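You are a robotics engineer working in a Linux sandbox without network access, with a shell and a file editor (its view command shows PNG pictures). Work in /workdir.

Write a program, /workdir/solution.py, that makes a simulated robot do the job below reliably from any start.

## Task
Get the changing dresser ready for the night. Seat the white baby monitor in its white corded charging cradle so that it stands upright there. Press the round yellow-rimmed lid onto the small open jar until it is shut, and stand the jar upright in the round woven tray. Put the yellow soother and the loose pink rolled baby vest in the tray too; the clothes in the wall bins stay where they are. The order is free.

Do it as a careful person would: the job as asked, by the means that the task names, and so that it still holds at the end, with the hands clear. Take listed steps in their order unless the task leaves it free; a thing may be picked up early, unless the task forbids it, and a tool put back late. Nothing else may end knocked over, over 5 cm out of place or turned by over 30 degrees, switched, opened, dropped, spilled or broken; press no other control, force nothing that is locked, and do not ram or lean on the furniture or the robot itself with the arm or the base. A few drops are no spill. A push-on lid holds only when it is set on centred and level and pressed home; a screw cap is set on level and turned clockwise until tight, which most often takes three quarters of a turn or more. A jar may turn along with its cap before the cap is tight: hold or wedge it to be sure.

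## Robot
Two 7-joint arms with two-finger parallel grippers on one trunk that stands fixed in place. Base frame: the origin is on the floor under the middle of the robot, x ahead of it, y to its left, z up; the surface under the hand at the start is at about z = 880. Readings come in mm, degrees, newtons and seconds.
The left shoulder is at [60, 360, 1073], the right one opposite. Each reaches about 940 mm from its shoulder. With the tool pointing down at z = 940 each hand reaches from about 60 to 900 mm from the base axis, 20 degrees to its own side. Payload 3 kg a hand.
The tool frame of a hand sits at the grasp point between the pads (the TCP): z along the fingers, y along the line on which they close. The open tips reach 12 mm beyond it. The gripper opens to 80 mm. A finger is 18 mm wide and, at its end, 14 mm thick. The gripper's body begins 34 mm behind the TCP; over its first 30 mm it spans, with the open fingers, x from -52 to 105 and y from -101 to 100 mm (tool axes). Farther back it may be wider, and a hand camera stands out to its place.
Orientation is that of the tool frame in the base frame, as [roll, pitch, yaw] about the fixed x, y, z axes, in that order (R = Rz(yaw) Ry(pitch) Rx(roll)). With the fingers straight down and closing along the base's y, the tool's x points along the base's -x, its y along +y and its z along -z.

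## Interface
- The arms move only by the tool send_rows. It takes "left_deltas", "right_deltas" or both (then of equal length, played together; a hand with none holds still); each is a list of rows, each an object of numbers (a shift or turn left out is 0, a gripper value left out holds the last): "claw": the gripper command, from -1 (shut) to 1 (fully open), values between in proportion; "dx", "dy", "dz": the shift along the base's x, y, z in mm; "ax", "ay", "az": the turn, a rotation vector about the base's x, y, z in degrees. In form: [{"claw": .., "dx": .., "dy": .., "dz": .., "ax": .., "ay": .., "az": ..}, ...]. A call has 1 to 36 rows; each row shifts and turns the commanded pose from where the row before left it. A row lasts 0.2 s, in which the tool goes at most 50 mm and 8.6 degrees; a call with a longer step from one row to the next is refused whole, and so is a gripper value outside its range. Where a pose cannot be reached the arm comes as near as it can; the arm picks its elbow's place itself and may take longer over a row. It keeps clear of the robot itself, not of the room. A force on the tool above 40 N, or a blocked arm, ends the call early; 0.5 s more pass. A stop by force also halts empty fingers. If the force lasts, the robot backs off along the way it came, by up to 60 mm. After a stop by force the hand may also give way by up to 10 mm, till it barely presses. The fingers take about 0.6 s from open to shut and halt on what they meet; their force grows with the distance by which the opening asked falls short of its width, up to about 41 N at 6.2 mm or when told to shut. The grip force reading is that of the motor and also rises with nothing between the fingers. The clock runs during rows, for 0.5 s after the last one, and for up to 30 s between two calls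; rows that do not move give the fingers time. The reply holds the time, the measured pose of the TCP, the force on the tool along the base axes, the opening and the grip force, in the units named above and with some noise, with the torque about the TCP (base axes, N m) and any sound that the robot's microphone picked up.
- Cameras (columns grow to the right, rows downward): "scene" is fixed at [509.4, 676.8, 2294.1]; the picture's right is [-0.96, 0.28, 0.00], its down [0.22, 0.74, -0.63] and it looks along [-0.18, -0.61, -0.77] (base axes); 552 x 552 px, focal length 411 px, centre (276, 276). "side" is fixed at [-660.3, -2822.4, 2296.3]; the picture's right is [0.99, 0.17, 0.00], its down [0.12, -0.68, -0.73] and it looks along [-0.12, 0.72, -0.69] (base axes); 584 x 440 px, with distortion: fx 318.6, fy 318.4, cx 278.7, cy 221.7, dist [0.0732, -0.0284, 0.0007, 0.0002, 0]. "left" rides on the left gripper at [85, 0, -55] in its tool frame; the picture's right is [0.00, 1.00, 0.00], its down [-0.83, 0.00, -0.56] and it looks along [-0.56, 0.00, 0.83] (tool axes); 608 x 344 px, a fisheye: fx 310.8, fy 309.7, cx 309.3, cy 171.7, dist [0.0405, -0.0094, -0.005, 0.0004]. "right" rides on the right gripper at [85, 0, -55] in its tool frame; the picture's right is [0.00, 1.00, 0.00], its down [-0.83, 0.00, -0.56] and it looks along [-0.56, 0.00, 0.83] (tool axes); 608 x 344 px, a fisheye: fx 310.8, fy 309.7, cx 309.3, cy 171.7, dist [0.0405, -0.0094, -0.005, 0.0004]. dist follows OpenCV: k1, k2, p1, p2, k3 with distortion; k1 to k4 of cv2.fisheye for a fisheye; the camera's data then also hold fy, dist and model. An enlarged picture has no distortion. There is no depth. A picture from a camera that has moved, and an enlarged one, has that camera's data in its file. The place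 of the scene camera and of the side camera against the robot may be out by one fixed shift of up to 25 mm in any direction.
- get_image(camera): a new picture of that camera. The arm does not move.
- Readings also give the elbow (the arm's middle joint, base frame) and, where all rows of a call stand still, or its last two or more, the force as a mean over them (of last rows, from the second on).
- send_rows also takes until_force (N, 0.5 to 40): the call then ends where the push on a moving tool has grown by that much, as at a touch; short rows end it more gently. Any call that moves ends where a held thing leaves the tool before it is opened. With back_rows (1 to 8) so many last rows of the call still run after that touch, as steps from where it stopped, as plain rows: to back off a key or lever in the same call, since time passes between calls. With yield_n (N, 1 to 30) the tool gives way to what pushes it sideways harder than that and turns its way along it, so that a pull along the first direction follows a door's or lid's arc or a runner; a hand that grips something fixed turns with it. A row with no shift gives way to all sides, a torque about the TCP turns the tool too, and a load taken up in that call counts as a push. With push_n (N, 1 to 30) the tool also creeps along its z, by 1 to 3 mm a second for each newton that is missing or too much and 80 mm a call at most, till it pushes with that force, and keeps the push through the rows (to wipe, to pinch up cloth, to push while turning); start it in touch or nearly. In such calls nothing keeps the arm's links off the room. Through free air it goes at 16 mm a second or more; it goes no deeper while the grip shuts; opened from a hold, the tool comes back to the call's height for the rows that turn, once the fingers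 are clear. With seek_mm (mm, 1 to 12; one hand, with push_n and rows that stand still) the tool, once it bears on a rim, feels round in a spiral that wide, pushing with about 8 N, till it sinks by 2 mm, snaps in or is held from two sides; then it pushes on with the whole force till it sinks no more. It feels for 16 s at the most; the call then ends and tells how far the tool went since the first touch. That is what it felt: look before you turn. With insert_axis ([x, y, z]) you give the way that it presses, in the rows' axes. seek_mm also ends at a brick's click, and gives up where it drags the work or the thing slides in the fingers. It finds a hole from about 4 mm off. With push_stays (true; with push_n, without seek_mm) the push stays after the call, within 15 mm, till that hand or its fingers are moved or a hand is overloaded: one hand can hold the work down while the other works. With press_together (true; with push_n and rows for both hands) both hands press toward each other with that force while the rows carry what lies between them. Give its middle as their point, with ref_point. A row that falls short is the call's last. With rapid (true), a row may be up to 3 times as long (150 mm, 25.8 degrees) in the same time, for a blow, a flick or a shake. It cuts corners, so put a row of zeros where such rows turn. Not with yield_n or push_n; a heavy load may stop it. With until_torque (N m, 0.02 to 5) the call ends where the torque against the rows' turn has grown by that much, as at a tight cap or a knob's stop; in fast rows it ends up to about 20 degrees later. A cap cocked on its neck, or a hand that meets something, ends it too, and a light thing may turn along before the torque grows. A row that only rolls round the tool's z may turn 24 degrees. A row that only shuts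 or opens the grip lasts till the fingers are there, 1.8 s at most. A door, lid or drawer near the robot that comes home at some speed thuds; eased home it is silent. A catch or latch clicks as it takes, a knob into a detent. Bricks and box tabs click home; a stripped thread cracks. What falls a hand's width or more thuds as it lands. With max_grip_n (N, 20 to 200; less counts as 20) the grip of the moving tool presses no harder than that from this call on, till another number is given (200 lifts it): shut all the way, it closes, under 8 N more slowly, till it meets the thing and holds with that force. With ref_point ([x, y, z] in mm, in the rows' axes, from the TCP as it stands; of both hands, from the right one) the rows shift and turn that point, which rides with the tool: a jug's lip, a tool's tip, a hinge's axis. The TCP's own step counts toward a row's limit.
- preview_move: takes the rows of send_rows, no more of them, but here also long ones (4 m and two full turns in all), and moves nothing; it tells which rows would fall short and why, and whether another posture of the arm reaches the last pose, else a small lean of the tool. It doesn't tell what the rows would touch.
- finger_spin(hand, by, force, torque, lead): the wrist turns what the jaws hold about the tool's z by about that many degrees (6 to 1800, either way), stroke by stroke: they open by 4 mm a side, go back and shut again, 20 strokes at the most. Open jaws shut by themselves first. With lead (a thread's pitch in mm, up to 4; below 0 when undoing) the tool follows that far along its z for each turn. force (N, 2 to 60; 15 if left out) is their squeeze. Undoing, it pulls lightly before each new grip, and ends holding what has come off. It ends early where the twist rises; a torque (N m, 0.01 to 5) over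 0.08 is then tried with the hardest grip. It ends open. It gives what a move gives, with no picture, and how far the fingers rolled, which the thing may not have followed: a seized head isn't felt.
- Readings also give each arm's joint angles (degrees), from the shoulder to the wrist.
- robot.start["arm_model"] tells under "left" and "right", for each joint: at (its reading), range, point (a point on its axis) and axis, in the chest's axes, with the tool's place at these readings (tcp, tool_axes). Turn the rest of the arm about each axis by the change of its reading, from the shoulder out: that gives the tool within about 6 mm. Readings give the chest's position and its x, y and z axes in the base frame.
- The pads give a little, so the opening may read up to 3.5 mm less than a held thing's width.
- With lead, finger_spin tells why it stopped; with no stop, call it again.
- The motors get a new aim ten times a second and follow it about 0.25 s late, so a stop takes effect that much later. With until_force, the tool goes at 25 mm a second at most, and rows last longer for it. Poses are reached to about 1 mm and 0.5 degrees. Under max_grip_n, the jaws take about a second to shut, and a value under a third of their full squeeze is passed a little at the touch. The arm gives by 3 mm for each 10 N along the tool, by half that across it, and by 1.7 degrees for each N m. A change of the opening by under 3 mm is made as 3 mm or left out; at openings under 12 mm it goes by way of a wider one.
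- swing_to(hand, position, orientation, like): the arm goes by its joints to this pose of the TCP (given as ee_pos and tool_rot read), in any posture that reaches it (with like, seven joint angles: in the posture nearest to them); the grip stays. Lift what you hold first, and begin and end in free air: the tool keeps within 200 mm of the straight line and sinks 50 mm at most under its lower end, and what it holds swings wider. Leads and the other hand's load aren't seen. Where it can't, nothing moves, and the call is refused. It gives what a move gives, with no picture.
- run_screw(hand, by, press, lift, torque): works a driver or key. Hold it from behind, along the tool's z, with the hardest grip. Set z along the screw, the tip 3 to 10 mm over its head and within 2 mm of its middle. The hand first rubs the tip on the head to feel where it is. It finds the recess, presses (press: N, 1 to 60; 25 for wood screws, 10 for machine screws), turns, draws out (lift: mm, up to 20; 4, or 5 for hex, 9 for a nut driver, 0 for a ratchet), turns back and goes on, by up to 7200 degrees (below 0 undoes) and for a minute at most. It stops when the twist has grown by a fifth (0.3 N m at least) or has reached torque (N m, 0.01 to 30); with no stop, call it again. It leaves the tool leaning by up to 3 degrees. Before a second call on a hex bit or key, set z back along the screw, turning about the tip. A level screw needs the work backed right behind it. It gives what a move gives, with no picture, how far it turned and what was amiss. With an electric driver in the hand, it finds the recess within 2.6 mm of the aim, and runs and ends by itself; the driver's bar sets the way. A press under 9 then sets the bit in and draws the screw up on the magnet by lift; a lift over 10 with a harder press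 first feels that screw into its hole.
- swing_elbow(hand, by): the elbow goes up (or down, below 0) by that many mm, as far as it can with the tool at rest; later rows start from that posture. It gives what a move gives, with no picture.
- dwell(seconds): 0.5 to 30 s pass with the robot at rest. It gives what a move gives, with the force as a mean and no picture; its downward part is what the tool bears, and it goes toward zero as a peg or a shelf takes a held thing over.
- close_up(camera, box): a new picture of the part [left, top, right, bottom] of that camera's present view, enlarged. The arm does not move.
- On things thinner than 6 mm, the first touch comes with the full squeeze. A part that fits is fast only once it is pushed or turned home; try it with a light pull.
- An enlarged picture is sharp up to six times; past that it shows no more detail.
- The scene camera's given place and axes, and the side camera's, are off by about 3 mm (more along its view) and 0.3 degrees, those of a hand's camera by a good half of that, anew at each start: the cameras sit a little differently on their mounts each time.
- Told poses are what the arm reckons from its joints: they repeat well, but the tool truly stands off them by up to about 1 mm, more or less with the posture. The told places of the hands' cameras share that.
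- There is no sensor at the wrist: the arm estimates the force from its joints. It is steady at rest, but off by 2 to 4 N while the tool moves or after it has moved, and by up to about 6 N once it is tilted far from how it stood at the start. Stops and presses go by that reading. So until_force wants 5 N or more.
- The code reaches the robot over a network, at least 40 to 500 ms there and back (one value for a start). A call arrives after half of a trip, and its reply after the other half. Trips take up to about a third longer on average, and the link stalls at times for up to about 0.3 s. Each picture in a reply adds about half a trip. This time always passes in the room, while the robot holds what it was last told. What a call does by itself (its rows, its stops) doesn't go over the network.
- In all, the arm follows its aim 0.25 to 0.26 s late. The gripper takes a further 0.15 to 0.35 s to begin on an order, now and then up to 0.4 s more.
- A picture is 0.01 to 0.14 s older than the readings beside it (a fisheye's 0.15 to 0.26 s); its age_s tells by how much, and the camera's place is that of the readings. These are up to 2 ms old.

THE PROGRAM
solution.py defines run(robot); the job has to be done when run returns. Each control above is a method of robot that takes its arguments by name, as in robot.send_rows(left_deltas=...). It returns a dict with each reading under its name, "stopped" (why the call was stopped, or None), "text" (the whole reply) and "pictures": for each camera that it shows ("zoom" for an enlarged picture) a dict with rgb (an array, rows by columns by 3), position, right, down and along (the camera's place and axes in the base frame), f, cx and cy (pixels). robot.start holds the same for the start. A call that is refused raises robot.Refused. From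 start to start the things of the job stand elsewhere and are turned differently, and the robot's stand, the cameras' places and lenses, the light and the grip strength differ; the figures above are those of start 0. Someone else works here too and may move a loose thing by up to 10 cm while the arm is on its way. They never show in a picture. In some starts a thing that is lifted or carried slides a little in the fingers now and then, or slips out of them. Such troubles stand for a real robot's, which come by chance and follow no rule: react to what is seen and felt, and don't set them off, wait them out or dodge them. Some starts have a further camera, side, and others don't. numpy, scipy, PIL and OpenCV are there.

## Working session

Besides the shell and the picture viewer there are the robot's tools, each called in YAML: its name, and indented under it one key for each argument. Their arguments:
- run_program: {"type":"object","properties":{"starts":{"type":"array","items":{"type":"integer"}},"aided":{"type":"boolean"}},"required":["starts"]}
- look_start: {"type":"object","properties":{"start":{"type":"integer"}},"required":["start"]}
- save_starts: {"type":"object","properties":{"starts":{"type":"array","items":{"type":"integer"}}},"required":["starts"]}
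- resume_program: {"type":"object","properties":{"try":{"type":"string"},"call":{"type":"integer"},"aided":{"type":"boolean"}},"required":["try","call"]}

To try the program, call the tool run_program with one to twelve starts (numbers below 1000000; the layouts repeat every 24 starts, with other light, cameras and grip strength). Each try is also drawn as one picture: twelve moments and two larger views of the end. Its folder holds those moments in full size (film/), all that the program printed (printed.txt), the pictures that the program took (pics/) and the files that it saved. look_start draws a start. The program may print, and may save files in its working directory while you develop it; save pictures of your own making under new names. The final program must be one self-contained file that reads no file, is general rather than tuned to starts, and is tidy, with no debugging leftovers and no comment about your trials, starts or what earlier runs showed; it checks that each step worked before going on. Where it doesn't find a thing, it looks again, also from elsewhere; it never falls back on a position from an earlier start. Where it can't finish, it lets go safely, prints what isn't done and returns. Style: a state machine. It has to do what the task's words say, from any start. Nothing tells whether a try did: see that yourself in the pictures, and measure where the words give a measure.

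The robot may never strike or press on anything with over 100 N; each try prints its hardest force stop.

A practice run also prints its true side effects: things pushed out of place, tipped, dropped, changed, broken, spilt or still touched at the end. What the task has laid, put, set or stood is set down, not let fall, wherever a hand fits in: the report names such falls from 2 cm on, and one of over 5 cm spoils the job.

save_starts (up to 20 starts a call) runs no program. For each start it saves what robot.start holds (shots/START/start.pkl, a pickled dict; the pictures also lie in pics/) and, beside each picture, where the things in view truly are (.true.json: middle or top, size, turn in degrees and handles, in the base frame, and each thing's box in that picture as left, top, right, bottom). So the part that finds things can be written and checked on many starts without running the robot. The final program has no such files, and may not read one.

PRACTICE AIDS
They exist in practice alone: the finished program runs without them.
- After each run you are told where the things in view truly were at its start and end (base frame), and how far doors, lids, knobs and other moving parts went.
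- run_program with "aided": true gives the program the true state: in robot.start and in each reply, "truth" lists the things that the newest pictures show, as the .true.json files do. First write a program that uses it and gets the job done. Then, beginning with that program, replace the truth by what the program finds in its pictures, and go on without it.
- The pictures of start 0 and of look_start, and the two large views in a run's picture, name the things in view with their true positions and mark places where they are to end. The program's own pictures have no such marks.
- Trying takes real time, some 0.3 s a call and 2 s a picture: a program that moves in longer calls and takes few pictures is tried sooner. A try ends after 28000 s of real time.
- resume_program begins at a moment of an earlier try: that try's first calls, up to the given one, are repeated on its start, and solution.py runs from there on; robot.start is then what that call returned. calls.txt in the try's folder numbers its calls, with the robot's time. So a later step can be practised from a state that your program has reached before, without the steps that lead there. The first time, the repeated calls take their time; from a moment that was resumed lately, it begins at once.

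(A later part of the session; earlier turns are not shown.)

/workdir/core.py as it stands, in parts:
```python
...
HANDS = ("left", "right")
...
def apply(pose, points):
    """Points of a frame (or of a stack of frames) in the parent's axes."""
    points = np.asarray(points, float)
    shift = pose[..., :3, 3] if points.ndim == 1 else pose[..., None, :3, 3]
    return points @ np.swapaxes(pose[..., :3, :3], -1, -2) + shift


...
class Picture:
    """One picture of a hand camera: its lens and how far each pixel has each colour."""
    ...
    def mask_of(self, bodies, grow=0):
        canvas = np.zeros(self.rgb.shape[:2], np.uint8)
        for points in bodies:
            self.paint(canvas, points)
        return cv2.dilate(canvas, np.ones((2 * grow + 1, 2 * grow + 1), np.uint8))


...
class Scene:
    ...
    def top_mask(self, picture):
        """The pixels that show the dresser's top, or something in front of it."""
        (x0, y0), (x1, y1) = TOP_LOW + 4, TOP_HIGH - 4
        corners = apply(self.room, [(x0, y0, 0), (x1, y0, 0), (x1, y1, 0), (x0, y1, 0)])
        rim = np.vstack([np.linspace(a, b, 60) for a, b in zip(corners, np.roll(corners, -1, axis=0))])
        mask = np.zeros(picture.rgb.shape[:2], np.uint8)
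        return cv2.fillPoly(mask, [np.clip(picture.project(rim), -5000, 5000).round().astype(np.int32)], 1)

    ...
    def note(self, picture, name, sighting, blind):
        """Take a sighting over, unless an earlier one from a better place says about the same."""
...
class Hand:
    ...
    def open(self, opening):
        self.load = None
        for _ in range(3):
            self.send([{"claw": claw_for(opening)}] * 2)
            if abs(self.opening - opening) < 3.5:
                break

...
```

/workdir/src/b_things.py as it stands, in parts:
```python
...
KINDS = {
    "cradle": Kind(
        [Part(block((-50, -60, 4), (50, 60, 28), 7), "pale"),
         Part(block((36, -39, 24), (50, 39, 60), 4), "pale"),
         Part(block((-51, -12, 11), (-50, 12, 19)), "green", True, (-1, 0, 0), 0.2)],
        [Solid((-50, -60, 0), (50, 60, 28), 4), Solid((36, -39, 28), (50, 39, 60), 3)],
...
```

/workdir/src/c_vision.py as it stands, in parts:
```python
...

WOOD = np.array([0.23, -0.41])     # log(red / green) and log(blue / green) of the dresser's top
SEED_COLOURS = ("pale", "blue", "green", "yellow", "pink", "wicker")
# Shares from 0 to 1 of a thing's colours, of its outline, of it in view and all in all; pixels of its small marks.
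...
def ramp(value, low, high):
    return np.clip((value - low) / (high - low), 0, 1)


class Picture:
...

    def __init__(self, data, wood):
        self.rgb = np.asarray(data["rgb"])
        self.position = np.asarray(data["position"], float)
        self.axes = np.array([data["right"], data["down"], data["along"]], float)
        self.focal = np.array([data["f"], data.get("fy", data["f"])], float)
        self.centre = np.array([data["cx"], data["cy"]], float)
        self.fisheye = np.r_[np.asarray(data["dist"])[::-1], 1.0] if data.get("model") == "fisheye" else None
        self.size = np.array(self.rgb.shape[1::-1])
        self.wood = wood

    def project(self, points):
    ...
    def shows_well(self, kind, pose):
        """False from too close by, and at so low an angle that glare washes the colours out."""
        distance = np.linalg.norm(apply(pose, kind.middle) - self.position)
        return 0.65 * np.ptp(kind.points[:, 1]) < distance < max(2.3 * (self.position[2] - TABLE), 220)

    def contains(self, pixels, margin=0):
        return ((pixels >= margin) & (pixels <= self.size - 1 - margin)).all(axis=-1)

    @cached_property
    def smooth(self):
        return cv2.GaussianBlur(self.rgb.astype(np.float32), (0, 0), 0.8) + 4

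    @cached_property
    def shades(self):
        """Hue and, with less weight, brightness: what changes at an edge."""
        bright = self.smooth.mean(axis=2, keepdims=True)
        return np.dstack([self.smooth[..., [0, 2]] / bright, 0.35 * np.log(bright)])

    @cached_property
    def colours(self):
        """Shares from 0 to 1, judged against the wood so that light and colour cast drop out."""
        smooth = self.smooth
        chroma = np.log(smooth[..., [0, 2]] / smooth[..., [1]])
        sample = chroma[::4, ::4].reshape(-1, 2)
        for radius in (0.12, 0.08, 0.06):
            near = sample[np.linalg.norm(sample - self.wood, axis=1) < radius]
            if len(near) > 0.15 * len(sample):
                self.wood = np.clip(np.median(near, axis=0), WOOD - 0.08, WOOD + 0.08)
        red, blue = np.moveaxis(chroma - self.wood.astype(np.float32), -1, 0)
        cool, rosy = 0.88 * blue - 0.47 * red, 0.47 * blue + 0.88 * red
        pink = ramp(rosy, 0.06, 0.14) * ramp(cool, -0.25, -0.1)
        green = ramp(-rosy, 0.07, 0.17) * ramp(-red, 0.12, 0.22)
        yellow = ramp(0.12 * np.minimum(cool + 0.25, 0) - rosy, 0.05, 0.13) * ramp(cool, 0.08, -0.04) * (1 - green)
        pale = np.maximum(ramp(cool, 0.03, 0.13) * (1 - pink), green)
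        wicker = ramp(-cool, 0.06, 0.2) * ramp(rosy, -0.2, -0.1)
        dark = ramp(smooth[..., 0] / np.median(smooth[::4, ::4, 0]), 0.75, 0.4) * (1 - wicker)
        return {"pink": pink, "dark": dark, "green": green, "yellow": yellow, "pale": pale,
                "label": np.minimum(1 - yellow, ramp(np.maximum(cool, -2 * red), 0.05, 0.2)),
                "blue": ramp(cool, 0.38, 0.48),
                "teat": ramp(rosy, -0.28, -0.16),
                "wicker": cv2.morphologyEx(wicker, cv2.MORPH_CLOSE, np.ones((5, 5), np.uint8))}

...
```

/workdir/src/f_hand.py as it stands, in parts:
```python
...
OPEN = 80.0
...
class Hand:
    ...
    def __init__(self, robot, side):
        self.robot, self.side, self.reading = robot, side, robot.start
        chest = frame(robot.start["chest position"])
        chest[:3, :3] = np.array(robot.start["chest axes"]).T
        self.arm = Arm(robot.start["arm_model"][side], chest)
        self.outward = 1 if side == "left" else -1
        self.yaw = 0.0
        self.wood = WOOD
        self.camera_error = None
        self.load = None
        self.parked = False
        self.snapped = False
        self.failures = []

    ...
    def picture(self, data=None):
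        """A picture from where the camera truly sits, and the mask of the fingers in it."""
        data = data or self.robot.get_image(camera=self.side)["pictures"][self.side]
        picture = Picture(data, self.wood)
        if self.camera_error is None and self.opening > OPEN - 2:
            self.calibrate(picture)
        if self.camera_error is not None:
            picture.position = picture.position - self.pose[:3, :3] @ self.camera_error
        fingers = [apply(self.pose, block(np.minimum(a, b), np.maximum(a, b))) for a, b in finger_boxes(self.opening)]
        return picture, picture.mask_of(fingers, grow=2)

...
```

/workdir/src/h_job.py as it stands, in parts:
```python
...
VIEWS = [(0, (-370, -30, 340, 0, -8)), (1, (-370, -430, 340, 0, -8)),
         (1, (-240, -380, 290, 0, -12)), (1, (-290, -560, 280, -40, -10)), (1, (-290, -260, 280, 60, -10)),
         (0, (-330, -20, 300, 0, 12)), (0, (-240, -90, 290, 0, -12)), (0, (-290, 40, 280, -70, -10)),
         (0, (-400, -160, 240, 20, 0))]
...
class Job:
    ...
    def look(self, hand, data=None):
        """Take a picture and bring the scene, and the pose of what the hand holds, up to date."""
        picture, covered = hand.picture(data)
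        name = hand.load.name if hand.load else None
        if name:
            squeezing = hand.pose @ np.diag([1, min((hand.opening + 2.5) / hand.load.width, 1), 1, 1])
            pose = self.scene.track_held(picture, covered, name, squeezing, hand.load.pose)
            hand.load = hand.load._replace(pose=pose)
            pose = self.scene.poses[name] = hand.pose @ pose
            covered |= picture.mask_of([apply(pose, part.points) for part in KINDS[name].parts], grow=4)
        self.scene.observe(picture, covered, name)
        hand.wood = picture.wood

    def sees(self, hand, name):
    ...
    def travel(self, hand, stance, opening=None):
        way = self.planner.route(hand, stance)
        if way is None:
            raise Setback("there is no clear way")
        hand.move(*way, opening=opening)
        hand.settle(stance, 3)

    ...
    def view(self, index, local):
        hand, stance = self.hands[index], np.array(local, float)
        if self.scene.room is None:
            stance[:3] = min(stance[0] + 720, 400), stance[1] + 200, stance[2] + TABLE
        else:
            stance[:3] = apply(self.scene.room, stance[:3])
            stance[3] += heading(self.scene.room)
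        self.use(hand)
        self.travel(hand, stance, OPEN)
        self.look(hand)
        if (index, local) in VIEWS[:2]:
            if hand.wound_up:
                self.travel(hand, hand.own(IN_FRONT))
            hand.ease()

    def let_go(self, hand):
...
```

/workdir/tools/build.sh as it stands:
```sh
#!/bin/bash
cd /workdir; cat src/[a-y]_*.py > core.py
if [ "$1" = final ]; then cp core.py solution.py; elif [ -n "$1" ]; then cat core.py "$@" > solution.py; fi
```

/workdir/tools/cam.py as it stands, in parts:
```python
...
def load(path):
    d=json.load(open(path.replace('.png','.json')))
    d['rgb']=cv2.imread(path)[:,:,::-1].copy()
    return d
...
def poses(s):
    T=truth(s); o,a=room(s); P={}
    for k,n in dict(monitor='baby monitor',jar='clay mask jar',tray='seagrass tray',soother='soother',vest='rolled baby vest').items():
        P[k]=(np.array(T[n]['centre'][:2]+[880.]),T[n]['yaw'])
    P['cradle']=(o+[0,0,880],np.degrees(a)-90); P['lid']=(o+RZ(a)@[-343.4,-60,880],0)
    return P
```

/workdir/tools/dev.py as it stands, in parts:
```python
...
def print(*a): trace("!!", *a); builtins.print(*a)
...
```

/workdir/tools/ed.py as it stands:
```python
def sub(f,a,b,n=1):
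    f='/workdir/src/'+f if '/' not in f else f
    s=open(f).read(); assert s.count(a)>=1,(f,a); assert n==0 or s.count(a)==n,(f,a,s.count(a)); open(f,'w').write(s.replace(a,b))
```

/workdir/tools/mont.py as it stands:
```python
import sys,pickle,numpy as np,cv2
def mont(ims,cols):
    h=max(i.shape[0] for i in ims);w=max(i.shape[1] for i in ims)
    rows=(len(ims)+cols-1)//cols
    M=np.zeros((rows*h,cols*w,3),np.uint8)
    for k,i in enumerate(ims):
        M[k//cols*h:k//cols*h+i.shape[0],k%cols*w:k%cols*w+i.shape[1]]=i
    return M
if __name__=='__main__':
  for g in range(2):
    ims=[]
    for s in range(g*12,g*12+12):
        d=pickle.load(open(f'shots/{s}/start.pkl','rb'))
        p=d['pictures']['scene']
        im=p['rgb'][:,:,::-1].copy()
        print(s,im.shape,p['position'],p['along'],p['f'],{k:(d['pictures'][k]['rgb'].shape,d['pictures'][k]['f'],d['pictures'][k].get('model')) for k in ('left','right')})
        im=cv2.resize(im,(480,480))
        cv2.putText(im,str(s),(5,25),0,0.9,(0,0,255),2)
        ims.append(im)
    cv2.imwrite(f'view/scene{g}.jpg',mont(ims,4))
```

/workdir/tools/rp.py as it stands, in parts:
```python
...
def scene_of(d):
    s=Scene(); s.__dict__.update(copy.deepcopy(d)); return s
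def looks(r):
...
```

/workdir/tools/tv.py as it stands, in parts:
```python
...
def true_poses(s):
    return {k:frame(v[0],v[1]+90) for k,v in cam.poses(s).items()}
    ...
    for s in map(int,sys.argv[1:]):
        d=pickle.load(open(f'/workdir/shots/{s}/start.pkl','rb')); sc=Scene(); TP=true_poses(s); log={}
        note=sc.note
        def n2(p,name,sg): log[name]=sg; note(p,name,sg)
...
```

```bash
cd /workdir && ls tools && ls runs | tail -30 && cat tools/dev.py && cat tools/dbg.py && cat tools/es.py && cat tools/rp.py
```

```text
base.py
build.sh
cam.py
cast.py
colmap.py
d2.py
d3.py
d4.py
d5.py
dbg.py
dev.py
drop.py
ds.py
e2.py
ed.py
es.py
ev.py
f.sh
fake.py
fk.sh
ikcheck.py
list.py
m2.py
mk.py
mont.py
rp.py
show.py
shut.py
t1.py
t2.py
t3.py
t4.py
t5.py
t6.py
th.py
tr.sh
tv.py
tv2.py
tv3.py
tv4.py
tv5.py
tv6.py
012_start65
012_start66
012_start67
012_start68
012_start69
012_start70
013_start73
013_start74
013_start75
013_start76
013_start77
013_start78
013_start79
013_start80
013_start82
013_start84
013_start92
013_start95
014_start100
014_start101
014_start102
014_start103
014_start104
014_start105
014_start74
014_start78
014_start80
014_start81
014_start84
014_start90


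# ---- development logging
import pickle, time, traceback
np.set_printoptions(suppress=True, linewidth=200)
LOG = []
import builtins
_TR = open("trace.txt", "w", buffering=1)
def trace(*a): builtins.print(*a, file=_TR)
def print(*a): trace("!!", *a); builtins.print(*a)
TRUTH = {}
NAMES = {"monitor": "baby monitor", "cradle": "monitor cradle", "jar": "clay mask jar", "shut jar": "clay mask jar", "lid": "lid",
         "soother": "soother", "vest": "rolled baby vest", "tray": "seagrass tray"}
def _f(a, d=1): return "[" + " ".join(f"{x:.{d}f}" for x in np.ravel(a)) + "]"
class Tap:
    def __init__(s, r):
        s._r = r; s.start = r.start; s.Refused = r.Refused; s.n = 0; s.truth = r.start.get("truth", []); s.pic = None
    def __getattr__(s, k):
        f = getattr(s._r, k)
        def call(**kw):
            s.n += 1
            try: r = f(**kw)
            except s.Refused as e:
                trace(f"  #{s.n} {k} REFUSED {e}"); raise
            if k == "get_image": s.truth = r.get("truth", []); s.pic = r["pictures"]
            elif k == "preview_move":
                if "fall short" in r["text"]: trace(f"  #{s.n} preview:", r["text"][:300])
            elif "t" in r:
                h = kw.get("hand") or ("left" if "left_deltas" in kw else "right")
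                st = stance_of(frame(r[h + "_ee_pos"], *r[h + "_tool_rot"][::-1]))
                heard = [l for l in r["text"].splitlines() if "heard" in l or "first touch" in l]
                trace(f"  #{s.n} t{r['t']:.0f} {k[:9]} {h[0]} n{len(kw.get(h + '_deltas', []))} uf{kw.get('until_force', '-')} {_f(st)} w{r[h + '_gripper_width']} g{r[h + '_finger_force']} F{_f(r[h + '_force'], 0)} J{_f(r[h + '_joint angles'], 0)}",
                      (r["stopped"] or "")[:140].replace("the force on the tool changed by as much as was asked", "TOUCH").split(";")[0], *heard)
            return r
        return call
_fit = fit
FITS = []
def fit(picture, kind, pose, blind, *a, **k):
    s = _fit(picture, kind, pose, blind, *a, **k); FITS.append((kind, s)); return s
class Dev(Job):
    def look(self, hand, data=None):
        before = copy.deepcopy(self.scene); load = hand.load; wood = hand.wood; FITS.clear()
        super().look(hand, data)
        sc = self.scene; out = ""
        T = {t["name"]: t for t in self.robot.truth if t.get("centre", [0, 0, 2000])[2] < 1130}
        for n in sc.names:
            fs = [s for k, s in FITS if k is KINDS[n]]
            held = hand.load is not None and hand.load.name == n
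            if not fs and not (n in sc.lost): continue
            out += f" | {'*' * held}{n[:6]}"
            if fs: s = max(fs, key=lambda s: s.score); out += f" s{s.score:.2f}v{s.seen:.1f}"
            if n in sc.lost and not held: out += " LOST"; continue
            if n not in before.poses or np.linalg.norm(sc.middle(n) - before.middle(n)) > 8 and not held: out += f" @{_f(sc.middle(n), 0)}y{heading(sc.poses[n]):.0f}"
            if sc.poses[n][2, 2] < 0.995: out += f" tilt{angle_between(sc.poses[n][:3, 2], UP):.0f}"
            if NAMES[n] in T:
                t = T[NAMES[n]]; c = apply(sc.poses[n], (KINDS[n].points.min(0) + KINDS[n].points.max(0)) / 2)
                out += f" e{_f((c - t['centre'])[:3 if held else 2])}" + (f"T{t['tilt']}" if t.get("tilt", 0) else "")
            if held: out += f" in{_f(hand.load.pose[:3, 3])}"
        trace(f"  #{self.robot.n} look {hand.side[0]}{out}")
        LOG.append(dict(n=self.robot.n, side=hand.side, scene=before, after=copy.deepcopy(sc), load=load, load_after=hand.load, wood=wood, reading={k: v for k, v in hand.reading.items() if k.startswith(hand.side)},
                        error=hand.camera_error, truth=self.robot.truth, data={k: v for k, v in (data or self.robot.pic[hand.side]).items() if k != "rgb"}))
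def _wrap(name):
    def state(self):
        trace(name.upper()); t = time.process_time(); r = getattr(Job, name)(self); m = self.move
        if name == "choose" and r is State.APPROACH:
            trace(f"  MOVE {m.name} {m.hand.side} cost {m.cost:.1f} w{m.grip.width} {_f(m.pick, 0)} -> {_f(m.place, 0)} {'STAGE' * int(m.goal.spots[0][2] == TABLE)} cpu{time.process_time() - t:.1f}")
        return r
    setattr(Dev, name, state)
for _s in State:
    if _s is not State.DONE: _wrap(_s.name.lower())
def _plain(x):
    if isinstance(x, Scene): return dict(x.__dict__)
    if isinstance(x, tuple): return tuple(x)
    return x
def run(robot):
    job = Dev(Tap(robot))
    try: job.run()
    except Exception: print(traceback.format_exc())
    trace("camera errors", [None if h.camera_error is None else _f(h.camera_error) for h in job.hands]); print("tries", {k: v for k, v in job.tries.items() if v > 1}, "pics", len(LOG), "cpu", round(time.process_time()))
    pickle.dump([{k: _plain(v) for k, v in e.items()} for e in LOG], open("log.pkl", "wb"))
from rp import *
from fake import Fake, J
def job_at(run,n,start):
    e={e['n']:e for e in looks(run)}[n]
    r=Fake(start); j=Job(r); j.scene.__dict__.update(copy.deepcopy(e['after']))
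    for h in j.hands:
        if h.side==e['side']: h.reading=dict(h.reading,**e['reading']); r.st.update(e['reading'])
    return j,e
if __name__=='__main__':
    for run,n,s in(('12.61',28,61),('12.62',28,62)):
        j,e=job_at(run,n,s)
        print(j.scene.poses['monitor'].round(2), {k:j.scene.middle(k).round() for k in j.scene.poses})
        picks=j.planner.picks('monitor')
        for h,g,p in picks: print(h.side,g.width,g.yaws,round(p.cost,1),p.stance.round(),p.joints.round())
        print(len(j.free_spots('monitor')))
"""search benchmark: forget things and see what a single picture finds"""
from ds import *
from multiprocessing import Pool
import time
def one(r):
  out=[]
  for i,e in enumerate(looks(r)):
    if i%2 and '-all' not in sys.argv: continue
    tr,sure,held=truths(e)
    if 'cradle' not in tr.poses: continue
    p,cov=picture(e); cov=cover(e,p,cov,tr,held)
    sc=copy.deepcopy(tr); sc.doubt={n:9 for n in sc.poses}
    gone=[n for n in sc.names if n not in('cradle',held)]
    for n in gone: sc.poses.pop(n,None); sc.lost.add(n)
    log={}; note=sc.note
    def n2(p,name,sg): log[name]=sg; note(p,name,sg)
    sc.note=n2; t=time.time(); sc.observe(p,cov,held); t=time.time()-t
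    for n in gone:
        k=KINDS[n]
        if n not in tr.poses: continue
        d=np.linalg.norm(tr.middle(n)-p.position)
        if n in sc.lost:
            ex=judge(p,k,tr.poses[n],tr.blind(p,cov,n,held))
            if n in sure and ex.seen>0.75 and p.shows_well(k,tr.poses[n]): out.append((n,'miss',f"{r}:{e['n']}(s{ex.score:.2f} d{d:.0f})",t))
        else:
            off=np.linalg.norm(sc.middle(n)-tr.middle(n)); y=wrapped(heading(sc.poses[n])-heading(tr.poses[n]))
            if n!='monitor': y=(y+90)%180-90
            bad=off>6+d/50+k.rough or sc.poses[n][2,2]<.9 or (not k.round and abs(y)>15)
            out.append((n,'bad' if bad else 'ok',f"{r}:{e['n']}(s{log[n].score:.2f} v{log[n].seen:.1f} d{d:.0f} o{off:.0f} y{y:.0f} {'LYING'*int(sc.poses[n][2,2]<.9)})",t))
  return out
if __name__=='__main__':
  R=sum(Pool(2).map(one,[a for a in sys.argv[1:] if a[0]!='-'] or all_runs()),[])
  print('time',np.mean([x[3] for x in R]),max(x[3] for x in R))
  for n in KINDS:
    L={k:[x[2] for x in R if x[:2]==(n,k)] for k in('ok','miss','bad')}
    print(n,'ok',len(L['ok']),'miss',len(L['miss']),*L['miss'][:5],'BAD',len(L['bad']),*L['bad'][:8])
"""replay helpers: rp.py RUN n1 n2 ... [-z name] draws the looks with the fitted poses"""
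import sys,glob,pickle,os; sys.path[:0]=['/workdir','/workdir/tools']
from core import *
from mont import mont
NAMES = {"monitor": "baby monitor", "cradle": "monitor cradle", "jar": "clay mask jar", "shut jar": "clay mask jar", "lid": "lid",
         "soother": "soother", "vest": "rolled baby vest", "tray": "seagrass tray"}
def rundir(r):
    a,_,b=str(r).partition('.'); return glob.glob(f'/workdir/runs/{int(a):03d}_start{b or "*"}')[0]
def scene_of(d):
    s=Scene(); s.__dict__.update(copy.deepcopy(d)); return s
def looks(r):
    d=rundir(r); L=pickle.load(open(d+'/log.pkl','rb'))
    fs=[f for f in sorted(glob.glob(d+'/pics/*.png'),key=lambda f:int(os.path.basename(f).split('_')[0])) if f.endswith(('left.png','right.png'))]
    assert len(fs)==len(L),(len(fs),len(L))
    for e,f in zip(L,fs):
        e['file']=f; h=e['side']; e['run']=r
        e['pose']=frame(e['reading'][h+'_ee_pos'],*e['reading'][h+'_tool_rot'][::-1]); e['opening']=e['reading'][h+'_gripper_width']
        e['T']={t['name']:t for t in e['truth']}
        for k in('load','load_after'): e[k]=Load(*e[k]) if e[k] else None
    return L
def picture(e,correct=True):
    p=Picture(dict(e['data'],rgb=cv2.imread(e['file'])[:,:,::-1].copy()),e['wood'])
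    if correct and e['error'] is not None: p.position=p.position-e['pose'][:3,:3]@e['error']
    cov=p.mask_of([apply(e['pose'],block(np.minimum(a,b),np.maximum(a,b))) for a,b in finger_boxes(e['opening'])],grow=2)
    return p,cov
def overlay(p,poses,k=1,box=None,colour=(255,0,0),im=None):
    if im is None: im=cv2.resize(p.rgb[:,:,::-1].copy(),None,fx=k,fy=k,interpolation=cv2.INTER_CUBIC)
    for n,P in poses.items():
        for part in KINDS[n].parts_shown(P,p.position):
            pts=apply(P,part.points)
            if ((pts-p.position)@p.axes[2]).max()>0:
                cv2.polylines(im,[np.clip(((p.project(p.outline(pts))+.5)*k-.5)*8,-1e5,1e5).astype(np.int32)],True,colour,1,cv2.LINE_AA,3)
    return im
def crop(im,p,pt,k,w=600,h=460):
    c=(p.project(pt)*k).astype(int); x=int(np.clip(c[0]-w//2,0,im.shape[1]-w)); y=int(np.clip(c[1]-h//2,0,im.shape[0]-h)); return im[y:y+h,x:x+w]
if __name__=='__main__':
    a=sys.argv[1:]; z=None; k=1
    if '-z' in a: i=a.index('-z'); z=a[i+1]; k=float(a[i+2]); a=a[:i]
    L={e['n']:e for e in looks(a[0])}; ims=[]
    for n in a[1:]:
        e=L[int(n)]; p,cov=picture(e); sc=scene_of(e['after'])
        held=e['load_after'].name if e['load_after'] else None
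        im=overlay(p,{n:P for n,P in sc.poses.items() if n not in sc.lost or n==held},k)
        im=overlay(p,{n:P for n,P in sc.poses.items() if n in sc.lost and n!=held},k,colour=(0,0,255),im=im)
        if z: im=crop(im,p,sc.middle(z),k).copy()
        cv2.putText(im,str(n),(4,14),0,0.5,(0,0,255),1); ims.append(im)
    cv2.imwrite('/workdir/view/a.jpg',mont(ims,min(3,len(ims)) if len(ims)!=4 else 2),[1,92])
```

```bash
cd /workdir/tools && cat > w1.py <<'E'
from rp import *
np.set_printoptions(suppress=True,precision=3,linewidth=200)
for d in sorted(glob.glob('/workdir/runs/01[0234]_start*')):
    if not os.path.exists(d+'/log.pkl'): continue
    try: L=pickle.load(open(d+'/log.pkl','rb'))
    except Exception as e: continue
    out=os.path.basename(d)
    for h in HANDS:
        W=np.array([e['wood'] for e in L if e['side']==h][1:])
        if len(W)<3: continue
        m=np.median(W,axis=0)
        out+=f' | {m} first{W[0]-m} lo{W.min(0)-m} hi{W.max(0)-m}'
    print(out)
E
OMP_NUM_THREADS=1 timeout 300 python3 w1.py | head -50
```

```text
010_start17 | [ 0.203 -0.359] first[-0.003 -0.01 ] lo[-0.022 -0.014] hi[0.017 0.029] | [ 0.23  -0.377] first[-0.004  0.001] lo[-0.018 -0.027] hi[0.024 0.032]
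010_start18 | [ 0.235 -0.403] first[-0.005 -0.007] lo[-0.013 -0.021] hi[0.012 0.022] | [ 0.236 -0.401] first[-0.006 -0.012] lo[-0.016 -0.026] hi[0.027 0.011]
010_start23 | [ 0.223 -0.359] first[-0.004 -0.018] lo[-0.03  -0.029] hi[0.022 0.029] | [ 0.203 -0.358] first[-0.003 -0.   ] lo[-0.009 -0.009] hi[0.015 0.028]
010_start34 | [ 0.212 -0.381] first[-0.003 -0.004] lo[-0.013 -0.008] hi[0.013 0.046] | [ 0.212 -0.371] first[ 0.01  -0.016] lo[-0.017 -0.047] hi[0.06  0.023]
010_start36 | [ 0.234 -0.376] first[-0.003 -0.009] lo[-0.009 -0.017] hi[0.007 0.017] | [ 0.24  -0.379] first[ 0.003 -0.01 ] lo[-0.025 -0.037] hi[0.063 0.043]
010_start48 | [ 0.234 -0.379] first[-0.001 -0.008] lo[-0.013 -0.024] hi[0.031 0.014] | [ 0.244 -0.402] first[-0.008 -0.003] lo[-0.02  -0.022] hi[0.029 0.033]
010_start49 | [ 0.195 -0.361] first[-0.011 -0.003] lo[-0.019 -0.025] hi[0.013 0.031] | [ 0.213 -0.362] first[ 0.007 -0.015] lo[-0.01  -0.048] hi[0.043 0.018]
010_start50 | [ 0.221 -0.37 ] first[ 0.001 -0.009] lo[-0.012 -0.016] hi[0.009 0.015] | [ 0.177 -0.34 ] first[ 0.009 -0.012] lo[-0.021 -0.018] hi[0.014 0.01 ]
010_start51 | [ 0.207 -0.389] first[ 0.004 -0.001] lo[-0.023 -0.018] hi[0.024 0.051] | [ 0.238 -0.403] first[-0.006  0.001] lo[-0.017 -0.017] hi[0.018 0.029]
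010_start52 | [ 0.221 -0.376] first[ 0.001 -0.011] lo[-0.016 -0.021] hi[0.021 0.026] | [ 0.204 -0.363] first[ 0.01  -0.017] lo[-0.007 -0.044] hi[0.058 0.021]
010_start53 | [ 0.187 -0.356] first[-0.002 -0.006] lo[-0.014 -0.016] hi[0.008 0.024] | [ 0.271 -0.397] first[ 0.008 -0.006] lo[-0.013 -0.044] hi[0.039 0.047]
010_start8 | [ 0.23  -0.385] first[-0.012 -0.007] lo[-0.012 -0.026] hi[0.026 0.019] | [ 0.235 -0.399] first[-0.003 -0.008] lo[-0.014 -0.028] hi[0.026 0.017]
012_start60 | [ 0.273 -0.407] first[-0.007 -0.005] lo[-0.007 -0.014] hi[0.005 0.012] | [ 0.228 -0.352] first[ 0.011 -0.026] lo[-0.016 -0.026] hi[0.011 0.01 ]
012_start61 | [ 0.247 -0.392] first[-0.003 -0.008] lo[-0.008 -0.017] hi[0.013 0.023]
012_start62 | [ 0.177 -0.357] first[-0.005  0.001] lo[-0.005 -0.01 ] hi[0.003 0.013]
012_start63 | [ 0.236 -0.381] first[-0.008 -0.013] lo[-0.008 -0.025] hi[0.012 0.008] | [ 0.234 -0.386] first[ 0.001 -0.008] lo[-0.008 -0.01 ] hi[0.004 0.017]
012_start64 | [ 0.204 -0.37 ] first[-0.001 -0.007] lo[-0.017 -0.019] hi[0.013 0.023]
012_start65 | [ 0.195 -0.348] first[-0.002 -0.005] lo[-0.018 -0.011] hi[0.009 0.018]
012_start66 | [ 0.218 -0.368] first[-0.001 -0.005] lo[-0.006 -0.011] hi[0.008 0.014] | [ 0.204 -0.349] first[ 0.012 -0.023] lo[-0.008 -0.023] hi[0.012 0.008]
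012_start67 | [ 0.236 -0.45 ] first[-0.012  0.005] lo[-0.012 -0.   ] hi[0.001 0.005]
012_start68 | [ 0.194 -0.361] first[ 0.011 -0.023] lo[-0.008 -0.027] hi[0.027 0.013]
012_start69 | [ 0.205 -0.367] first[-0.018 -0.003] lo[-0.018 -0.003] hi[0.004 0.005]
012_start70 | [ 0.177 -0.359] first[-0.006 -0.001] lo[-0.015 -0.013] hi[0.021 0.019]
013_start73 | [ 0.202 -0.376] first[-0.009 -0.013] lo[-0.026 -0.027] hi[0.019 0.046]
013_start74 | [ 0.279 -0.389] first[-0.004 -0.003] lo[-0.021 -0.02 ] hi[0.02  0.039] | [ 0.221 -0.349] first[ 0.009 -0.016] lo[-0.023 -0.016] hi[0.019 0.019]
013_start75 | [ 0.194 -0.37 ] first[-0.004 -0.001] lo[-0.027 -0.014] hi[0.016 0.04 ]
013_start76 | [ 0.186 -0.349] first[-0.001 -0.005] lo[-0.015 -0.02 ] hi[0.025 0.019] | [ 0.238 -0.387] first[ 0.009 -0.014] lo[-0.008 -0.019] hi[0.009 0.009]
013_start77 | [ 0.219 -0.389] first[-0.009 -0.001] lo[-0.009 -0.025] hi[0.018 0.008] | [ 0.229 -0.393] first[ 0.006 -0.008] lo[-0.004 -0.008] hi[0.008 0.007]
013_start78 | [ 0.229 -0.386] first[-0.006  0.001] lo[-0.006 -0.011] hi[0.019 0.023] | [ 0.245 -0.395] first[ 0.019 -0.023] lo[-0.008 -0.023] hi[0.019 0.028]
013_start79 | [ 0.202 -0.372] first[ 0.005 -0.01 ] lo[-0.007 -0.01 ] hi[0.01  0.033] | [ 0.225 -0.36 ] first[ 0.02  -0.041] lo[-0.029 -0.067] hi[0.041 0.03 ]
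013_start80 | [ 0.211 -0.37 ] first[-0.012 -0.002] lo[-0.012 -0.028] hi[0.022 0.024] | [ 0.228 -0.389] first[-0.003 -0.004] lo[-0.018 -0.021] hi[0.05  0.025]
013_start82 | [ 0.22  -0.342] first[-0.001 -0.025] lo[-0.028 -0.037] hi[0.013 0.012] | [ 0.185 -0.33 ] first[ 0.014 -0.011] lo[-0.008 -0.013] hi[0.024 0.   ]
013_start84 | [ 0.198 -0.375] first[-0.011  0.   ] lo[-0.02  -0.009] hi[0.004 0.037]
013_start92 | [ 0.204 -0.374] first[-0.001 -0.006] lo[-0.006 -0.01 ] hi[0.011 0.02 ] | [ 0.204 -0.366] first[ 0.013 -0.018] lo[-0.011 -0.018] hi[0.027 0.022]
013_start95 | [ 0.185 -0.36 ] first[-0.008 -0.009] lo[-0.026 -0.022] hi[0.021 0.03 ] | [ 0.2   -0.374] first[0.001 0.002] lo[-0.015 -0.013] hi[0.013 0.026]
014_start100 | [ 0.31  -0.428] first[ 0.    -0.004] lo[-0.016 -0.019] hi[0.    0.028] | [ 0.223 -0.392] first[ 0.005 -0.014] lo[-0.009 -0.043] hi[0.056 0.018]
014_start101 | [ 0.206 -0.379] first[ 0.001 -0.009] lo[-0.013 -0.016] hi[0.008 0.023] | [ 0.206 -0.395] first[ 0.019 -0.019] lo[-0.01  -0.052] hi[0.046 0.05 ]
014_start102 | [ 0.189 -0.363] first[ 0.041 -0.047] lo[-0.007 -0.047] hi[0.041 0.033] | [ 0.162 -0.337] first[ 0.024 -0.048] lo[-0.012 -0.049] hi[0.042 0.007]
014_start103 | [ 0.266 -0.413] first[-0.004 -0.003] lo[-0.01  -0.008] hi[0.01  0.025] | [ 0.258 -0.393] first[ 0.017 -0.04 ] lo[-0.018 -0.04 ] hi[0.033 0.036]
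014_start104 | [ 0.196 -0.355] first[-0.012 -0.008] lo[-0.012 -0.016] hi[0.003 0.022] | [ 0.175 -0.356] first[-0.    -0.008] lo[-0.018 -0.028] hi[0.049 0.026]
014_start105 | [ 0.192 -0.359] first[-0.009  0.003] lo[-0.017 -0.018] hi[0.015 0.029] | [ 0.199 -0.356] first[ 0.014 -0.019] lo[-0.012 -0.044] hi[0.033 0.019]
014_start74 | [ 0.281 -0.393] first[-0.006  0.002] lo[-0.01  -0.011] hi[0.015 0.035] | [ 0.225 -0.36 ] first[ 0.005 -0.005] lo[-0.01  -0.017] hi[0.013 0.03 ]
014_start78 | [ 0.228 -0.388] first[-0.005  0.003] lo[-0.005 -0.009] hi[0.019 0.025] | [ 0.246 -0.396] first[ 0.017 -0.022] lo[-0.009 -0.031] hi[0.031 0.028]
014_start80 | [ 0.207 -0.367] first[-0.007 -0.005] lo[-0.009 -0.012] hi[0.008 0.027] | [ 0.236 -0.396] first[-0.012  0.004] lo[-0.014 -0.015] hi[0.025 0.028]
014_start81 | [ 0.177 -0.352] first[-0.009 -0.004] lo[-0.015 -0.008] hi[0.01  0.022] | [ 0.231 -0.378] first[ 0.006 -0.024] lo[-0.022 -0.024] hi[0.027 0.03 ]
014_start84 | [ 0.192 -0.375] first[-0.004 -0.   ] lo[-0.009 -0.011] hi[0.01 0.02] | [ 0.246 -0.4  ] first[-0.001 -0.006] lo[-0.026 -0.014] hi[0.064 0.034]
014_start90 | [ 0.23 -0.41] first[0. 0.] lo[0. 0.] hi[0. 0.] | [ 0.237 -0.403] first[ 0.011 -0.018] lo[-0.026 -0.059] hi[0.064 0.042]
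```

```bash
cd /workdir/tools && cat ed.py && python3 - <<'E'
from ed import sub
sub('c_vision.py','''WOOD = np.array([0.23, -0.41])     # log(red / green) and log(blue / green) of the dresser's top
''','''# Hues, as log(red / green) and log(blue / green), that the dresser's top may have under a camera's colour cast.
WOOD_HUES = np.array(list(itertools.product(np.linspace(0, 0.36, 13), np.linspace(-0.48, -0.27, 8))))
''')
sub('c_vision.py','''    def __init__(self, data, wood):''','''    def __init__(self, data, wood_hues):''')
sub('c_vision.py','''        self.wood = wood
''','''        self.wood_hues = wood_hues
''')
sub('c_vision.py','''    @cached_property
    def colours(self):
        """Shares from 0 to 1, judged against the wood so that light and colour cast drop out."""
        smooth = self.smooth
        chroma = np.log(smooth[..., [0, 2]] / smooth[..., [1]])
        sample = chroma[::4, ::4].reshape(-1, 2)
        for radius in (0.12, 0.08, 0.06):
            near = sample[np.linalg.norm(sample - self.wood, axis=1) < radius]
            if len(near) > 0.15 * len(sample):
                self.wood = np.clip(np.median(near, axis=0), WOOD - 0.08, WOOD + 0.08)
        red, blue = np.moveaxis(chroma - self.wood.astype(np.float32), -1, 0)
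''','''    @cached_property
    def hues(self):
        return np.log(self.smooth[..., [0, 2]] / self.smooth[..., [1]])

    @cached_property
    def wood(self):
        """The hue of the dresser's top: the commonest one near those that it may have."""
        hues = self.hues[::4, ::4].reshape(-1, 2)
        wood = max(self.wood_hues, key=lambda hue: np.sum(np.linalg.norm(hues - hue, axis=1) < 0.05))
        for radius in (0.12, 0.08, 0.06):
            near = hues[np.linalg.norm(hues - wood, axis=1) < radius]
            if len(near) > 0.15 * len(hues):
                wood = np.median(near, axis=0)
        return wood.astype(np.float32)

    @cached_property
    def colours(self):
        """Shares from 0 to 1, judged against the wood so that light and colour cast drop out."""
        red, blue = np.moveaxis(self.hues - self.wood, -1, 0)
''')
sub('c_vision.py','''ramp(smooth[..., 0] / np.median(smooth[::4, ::4, 0]), 0.75, 0.4)''','''ramp(self.smooth[..., 0] / np.median(self.smooth[::4, ::4, 0]), 0.75, 0.4)''')
E
sed -i 's/WOOD)/WOOD_HUES)/' cast.py tv.py
./build.sh; OMP_NUM_THREADS=1 timeout 500 python3 cast.py
```

```text
def sub(f,a,b,n=1):
    f='/workdir/src/'+f if '/' not in f else f
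    s=open(f).read(); assert s.count(a)>=1,(f,a); assert n==0 or s.count(a)==n,(f,a,s.count(a)); open(f,'w').write(s.replace(a,b))
r b share G err_r err_b noise_r noise_b sat
[[  0.052  -0.436   0.047  93.717  -0.002  -0.006   0.002   0.003   0.   ]
 [  0.149  -0.426   0.205 106.775  -0.001  -0.003   0.002   0.004   0.   ]
 [  0.179  -0.406   0.254 114.874  -0.001  -0.001   0.003   0.004   0.   ]
 [  0.211  -0.382   0.34  132.992   0.001   0.001   0.004   0.006   0.   ]
 [  0.238  -0.357   0.415 150.696   0.002   0.003   0.006   0.009   0.   ]
 [  0.26   -0.331   0.46  163.765   0.003   0.004   0.007   0.01    0.   ]
 [  0.288  -0.295   0.509 174.072   0.005   0.007   0.008   0.012   0.   ]]
[0.028 0.021] -0.7337315417440669
[[291.      1.      0.22   -0.405   0.277 120.407  -0.001   0.007   0.003   0.005   0.   ]
 [246.      1.      0.199  -0.342   0.047 144.645  -0.002   0.007   0.003   0.004   0.   ]
 [203.      0.      0.236  -0.397   0.226 124.227   0.003  -0.006   0.005   0.008   0.   ]
 [207.      0.      0.221  -0.377   0.204 115.196   0.003  -0.006   0.005   0.007   0.   ]
 [ 90.      0.      0.243  -0.419   0.209 129.172   0.005  -0.003   0.006   0.008   0.   ]
 [ 90.      1.      0.052  -0.295   0.281 137.598   0.      0.006   0.003   0.004   0.   ]
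 [205.      1.      0.187  -0.365   0.261 135.784  -0.002   0.005   0.003   0.004   0.   ]
 [213.      0.      0.228  -0.394   0.192 153.306   0.004  -0.004   0.004   0.006   0.   ]
 [ 15.      0.      0.241  -0.389   0.206 106.573   0.003  -0.004   0.003   0.005   0.   ]
 [277.      1.      0.205  -0.381   0.205 117.884  -0.002   0.004   0.004   0.006   0.   ]
 [298.      1.      0.211  -0.392   0.404 157.492  -0.001   0.005   0.006   0.009   0.   ]
 [220.      1.      0.192  -0.385   0.291 132.987  -0.001   0.004   0.005   0.007   0.   ]
 [ 16.      0.      0.262  -0.404   0.254 135.707   0.003  -0.003   0.004   0.006   0.   ]
 [286.      1.      0.198  -0.389   0.289 121.044   0.      0.004   0.007   0.01    0.   ]]
```

```bash
cd /workdir/tools && python3 - <<'E'
from ed import sub
sub('f_hand.py','''        self.wood = WOOD
''','''        self.wood_hues = WOOD_HUES
''')
sub('f_hand.py','''        picture = Picture(data, self.wood)
''','''        picture = Picture(data, self.wood_hues)
        if self.wood_hues is WOOD_HUES:
            self.wood_hues = [picture.wood]
''')
sub('h_job.py','''        hand.wood = picture.wood
''','')
sub('h_job.py','''        self.travel(hand, stance, OPEN)
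        self.look(hand)
        if (index, local) in VIEWS[:2]:
            if hand.wound_up:''','''        self.travel(hand, stance, OPEN)
        overview = (index, local) in VIEWS[:2]
        if overview:
            hand.wood_hues = WOOD_HUES
        self.look(hand)
        if overview:
            if hand.wound_up:''')
sub('/workdir/tools/dev.py','wood = hand.wood;','wood = hand.wood_hues;')
sub('/workdir/tools/rp.py',"e['wood'])","np.reshape(e['wood'],(-1,2)))")
sub('/workdir/tools/tv.py',"def n2(p,name,sg): log[name]=sg; note(p,name,sg)","def n2(p,name,sg,b): log[name]=sg; note(p,name,sg,b)")
sub('/workdir/tools/tv.py',"TP=true_poses(s)","TP=true_poses(s%24)")
sub('/workdir/tools/es.py',"def n2(p,name,sg): log[name]=sg; note(p,name,sg)","def n2(p,name,sg,b): log[name]=sg; note(p,name,sg,b)")
E
grep -n "WOOD\b\|\.wood" *.py | grep -v "^t[0-9]\|^tv[0-9]\|^d[0-9]" | head
./build.sh
cat > w2.py <<'E'
from rp import *
np.set_printoptions(suppress=True,precision=3,linewidth=200)
for d in sorted(glob.glob('/workdir/runs/014_start*')):
    r='14.'+d.split('start')[-1]; L=looks(r); out=r
    for h in HANDS:
        E=[e for e in L if e['side']==h]; lock=None; D=[]; B=[]
        for e,nx in zip(E,E[1:]):
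            data=dict(e['data'],rgb=cv2.imread(e['file'])[:,:,::-1].copy())
            b=Picture(data,WOOD_HUES).wood
            if lock is None: lock=b
            w=Picture(data,[lock]).wood
            D.append(np.linalg.norm(w-nx['wood'])); B.append(np.linalg.norm(b-w))
        out+=f' | {len(D)} lock-vs-acc {max(D):.3f} broad-vs-lock {np.sort(B)[-3:]}'
    print(out,flush=True)
E
OMP_NUM_THREADS=1 timeout 500 python3 w2.py & OMP_NUM_THREADS=1 timeout 500 python3 tv.py 90 219 239 260 252 246 222 204 217 > /tmp/tv.txt; wait; cat /tmp/tv.txt
```

```text
cast.py:16:        R.append((s,h=='left',*w,m.mean(),np.median(sm[m][:,1]),*(p.wood-w),*(1.48*np.median(np.abs(ch-cv2.blur(ch,(9,9)))[m],axis=0)),(p.rgb[m][:,0]>=253).mean()))
colmap.py:13:        p=Picture(cam.load(f)); ims+= [p.rgb[:,:,::-1],colmap(p)]; print(p.wood)
dev.py:42:        before = copy.deepcopy(self.scene); load = hand.load; wood = hand.wood_hues; FITS.clear()
14.100 | 35 lock-vs-acc 0.023 broad-vs-lock [0.    0.001 0.002] | 23 lock-vs-acc 0.032 broad-vs-lock [0.004 0.024 0.151]
14.101 | 38 lock-vs-acc 0.001 broad-vs-lock [0.001 0.001 0.002] | 45 lock-vs-acc 0.054 broad-vs-lock [0.057 0.057 0.209]
14.102 | 21 lock-vs-acc 0.086 broad-vs-lock [0.001 0.028 0.028] | 38 lock-vs-acc 0.042 broad-vs-lock [0.11  0.188 0.189]
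14.103 | 15 lock-vs-acc 0.001 broad-vs-lock [0.    0.    0.001] | 48 lock-vs-acc 0.089 broad-vs-lock [0.116 0.116 0.18 ]
14.104 | 12 lock-vs-acc 0.000 broad-vs-lock [0.    0.001 0.001] | 58 lock-vs-acc 0.030 broad-vs-lock [0.17  0.196 0.22 ]
14.105 | 25 lock-vs-acc 0.002 broad-vs-lock [0.001 0.001 0.001] | 35 lock-vs-acc 0.077 broad-vs-lock [0.002 0.005 0.176]
14.74 | 52 lock-vs-acc 0.010 broad-vs-lock [0.005 0.009 0.013] | 36 lock-vs-acc 0.007 broad-vs-lock [0.036 0.134 0.269]
14.78 | 24 lock-vs-acc 0.020 broad-vs-lock [0.    0.017 0.031] | 58 lock-vs-acc 0.015 broad-vs-lock [0.029 0.058 0.139]
14.80 | 15 lock-vs-acc 0.000 broad-vs-lock [0.    0.001 0.001] | 24 lock-vs-acc 0.022 broad-vs-lock [0.    0.182 0.195]
14.81 | 38 lock-vs-acc 0.010 broad-vs-lock [0.001 0.001 0.001] | 29 lock-vs-acc 0.024 broad-vs-lock [0.012 0.1   0.239]
14.84 | 28 lock-vs-acc 0.001 broad-vs-lock [0.    0.001 0.001] | 43 lock-vs-acc 0.016 broad-vs-lock [0.004 0.124 0.137]
14.90 | 37 lock-vs-acc 0.330 broad-vs-lock [0. 0. 0.] | 51 lock-vs-acc 0.034 broad-vs-lock [0.062 0.062 0.236]
90 0.5s | crad -3,0,0 s0.95| tray -2,-3,0 s0.92| moni ---- | jar ---- | lid ---- | soot ---- | vest ---- 
219 0.9s | crad 0,-1,-1 s0.95| tray -2,1,0 s0.90| moni -1,-1,0 s0.95| jar ---- | lid ---- | soot ---- | vest ---- 
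239 1.5s | crad 2,-3,0 s0.96| tray -1,1,0 s0.90| moni 2,-4,-0 s0.83| jar 2,-3,0 s0.89| lid ---- | soot -2,2,-1 s0.92| vest 3,6,-51 s0.72 BAD
260 1.8s | crad 2,-5,0 s0.94| tray 0,-2,0 s0.92| moni 0,-1,1 s0.78| jar ---- | lid ---- | soot 3,-3,-1 s0.89| vest ---- 
252 1.4s | crad -3,-4,0 s0.92| tray -1,-1,0 s0.84| moni -1,-4,-1 s0.91| jar -2,-4,0 s0.93| lid 3,-3,0 s0.80| soot 2,-2,-2 s0.85| vest ---- 
246 1.4s | crad -3,-1,1 s0.40| tray 0,1,0 s0.92| moni -2,-1,-0 s0.92| jar ---- | lid ---- | soot -2,-1,-1 s0.85| vest -2,-0,-2 s0.94
222 4.0s | crad -4,1,0 s0.75| tray -1,1,0 s0.92| moni ---- | jar -4,4,0 s0.90| lid -2,1,0 s0.82| soot -3,0,-2 s0.86| vest -4,0,1 s0.94
204 1.5s | crad -2,-2,-0 s0.94| tray -3,-1,0 s0.94| moni 1,-1,-0 s0.95| jar 1,-2,0 s0.80| lid ---- | soot ---- | vest ---- 
217 1.7s | crad -2,-1,-0 s0.94| tray -4,-2,0 s0.95| moni -1,-2,-2 s0.90| jar -0,0,0 s0.91| lid ---- | soot -1,-3,1 s0.91| vest ---- 
```

```bash
cd /workdir/tools && cat > w3.py <<'E'
from rp import *
from multiprocessing import Pool
np.set_printoptions(suppress=True,precision=3,linewidth=200)
def est(hues,wood,radii,share=.15):
    for radius in radii:
        near = hues[np.linalg.norm(hues - wood, axis=1) < radius]
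        if len(near) > share * len(hues): wood = np.median(near, axis=0)
    return wood
def one(d):
    r='14.'+d.split('start')[-1]; L=looks(r); R=[]
    for h in HANDS:
        E=[e for e in L if e['side']==h]; lock=None
        for e,nx in zip(E,E[1:]):
            p,cov=picture(e); p.wood_hues=WOOD_HUES
            if lock is None: lock=p.wood
            sc=scene_of(e['after'])
            if sc.room is None: continue
            m=cv2.erode(sc.top_mask(p),np.ones((15,15),np.uint8))>0; m&=cov==0
            m&=p.mask_of([apply(P,q.points) for n,P in sc.poses.items() for q in KINDS[n].parts],grow=10)==0
            if m.mean()<0.02 or (r=='14.90' and h=='left'): continue
            t=np.median(p.hues[m],axis=0); hs=p.hues[::4,::4].reshape(-1,2)
            R.append([float(r[3:]),e['n'],m.mean()]+[np.linalg.norm(w-t) for w in (nx['wood'],lock,est(hs,lock,(.12,.08,.06)),est(hs,lock,(.08,.06)),est(hs,lock,(.06,.05)),est(hs,lock,(.06,.04),.08))])
    return R
if __name__=='__main__':
    R=np.array(sum(Pool(2).map(one,sorted(glob.glob('/workdir/runs/014_start*'))),[]))
    print('acc lock 12-8-6 8-6 6-5 6-4'); print(np.percentile(R[:,3:],[50,90,98,100],axis=0)); print(R[np.argsort(-R[:,3:].max(1))[:14]])
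E
OMP_NUM_THREADS=1 timeout 500 python3 w3.py
```

```text
acc lock 12-8-6 8-6 6-5 6-4
[[0.002 0.019 0.002 0.002 0.003 0.004]
 [0.014 0.047 0.014 0.016 0.022 0.019]
 [0.031 0.074 0.034 0.038 0.066 0.046]
 [0.254 0.2   0.2   0.2   0.2   0.2  ]]
[[101.     63.      0.062   0.254   0.2     0.2     0.2     0.2     0.2  ]
 [103.     95.      0.059   0.2     0.111   0.111   0.111   0.111   0.111]
 [ 78.    171.      0.054   0.133   0.148   0.148   0.148   0.148   0.148]
 [ 90.    239.      0.025   0.139   0.105   0.105   0.105   0.105   0.105]
 [102.     84.      0.049   0.111   0.137   0.137   0.137   0.137   0.137]
 [103.     89.      0.044   0.025   0.114   0.114   0.114   0.114   0.114]
 [103.     76.      0.632   0.051   0.106   0.052   0.054   0.057   0.059]
 [103.     80.      0.578   0.024   0.102   0.025   0.03    0.102   0.039]
 [103.     74.      0.491   0.028   0.09    0.031   0.037   0.042   0.045]
 [103.     87.      0.166   0.001   0.089   0.001   0.089   0.089   0.089]
 [101.     48.      0.667   0.014   0.089   0.014   0.017   0.089   0.026]
 [103.     72.      0.387   0.013   0.088   0.015   0.035   0.088   0.051]
 [101.     44.      0.687   0.017   0.084   0.018   0.02    0.023   0.026]
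 [102.      0.      0.055   0.08    0.007   0.006   0.007   0.007   0.002]]
```

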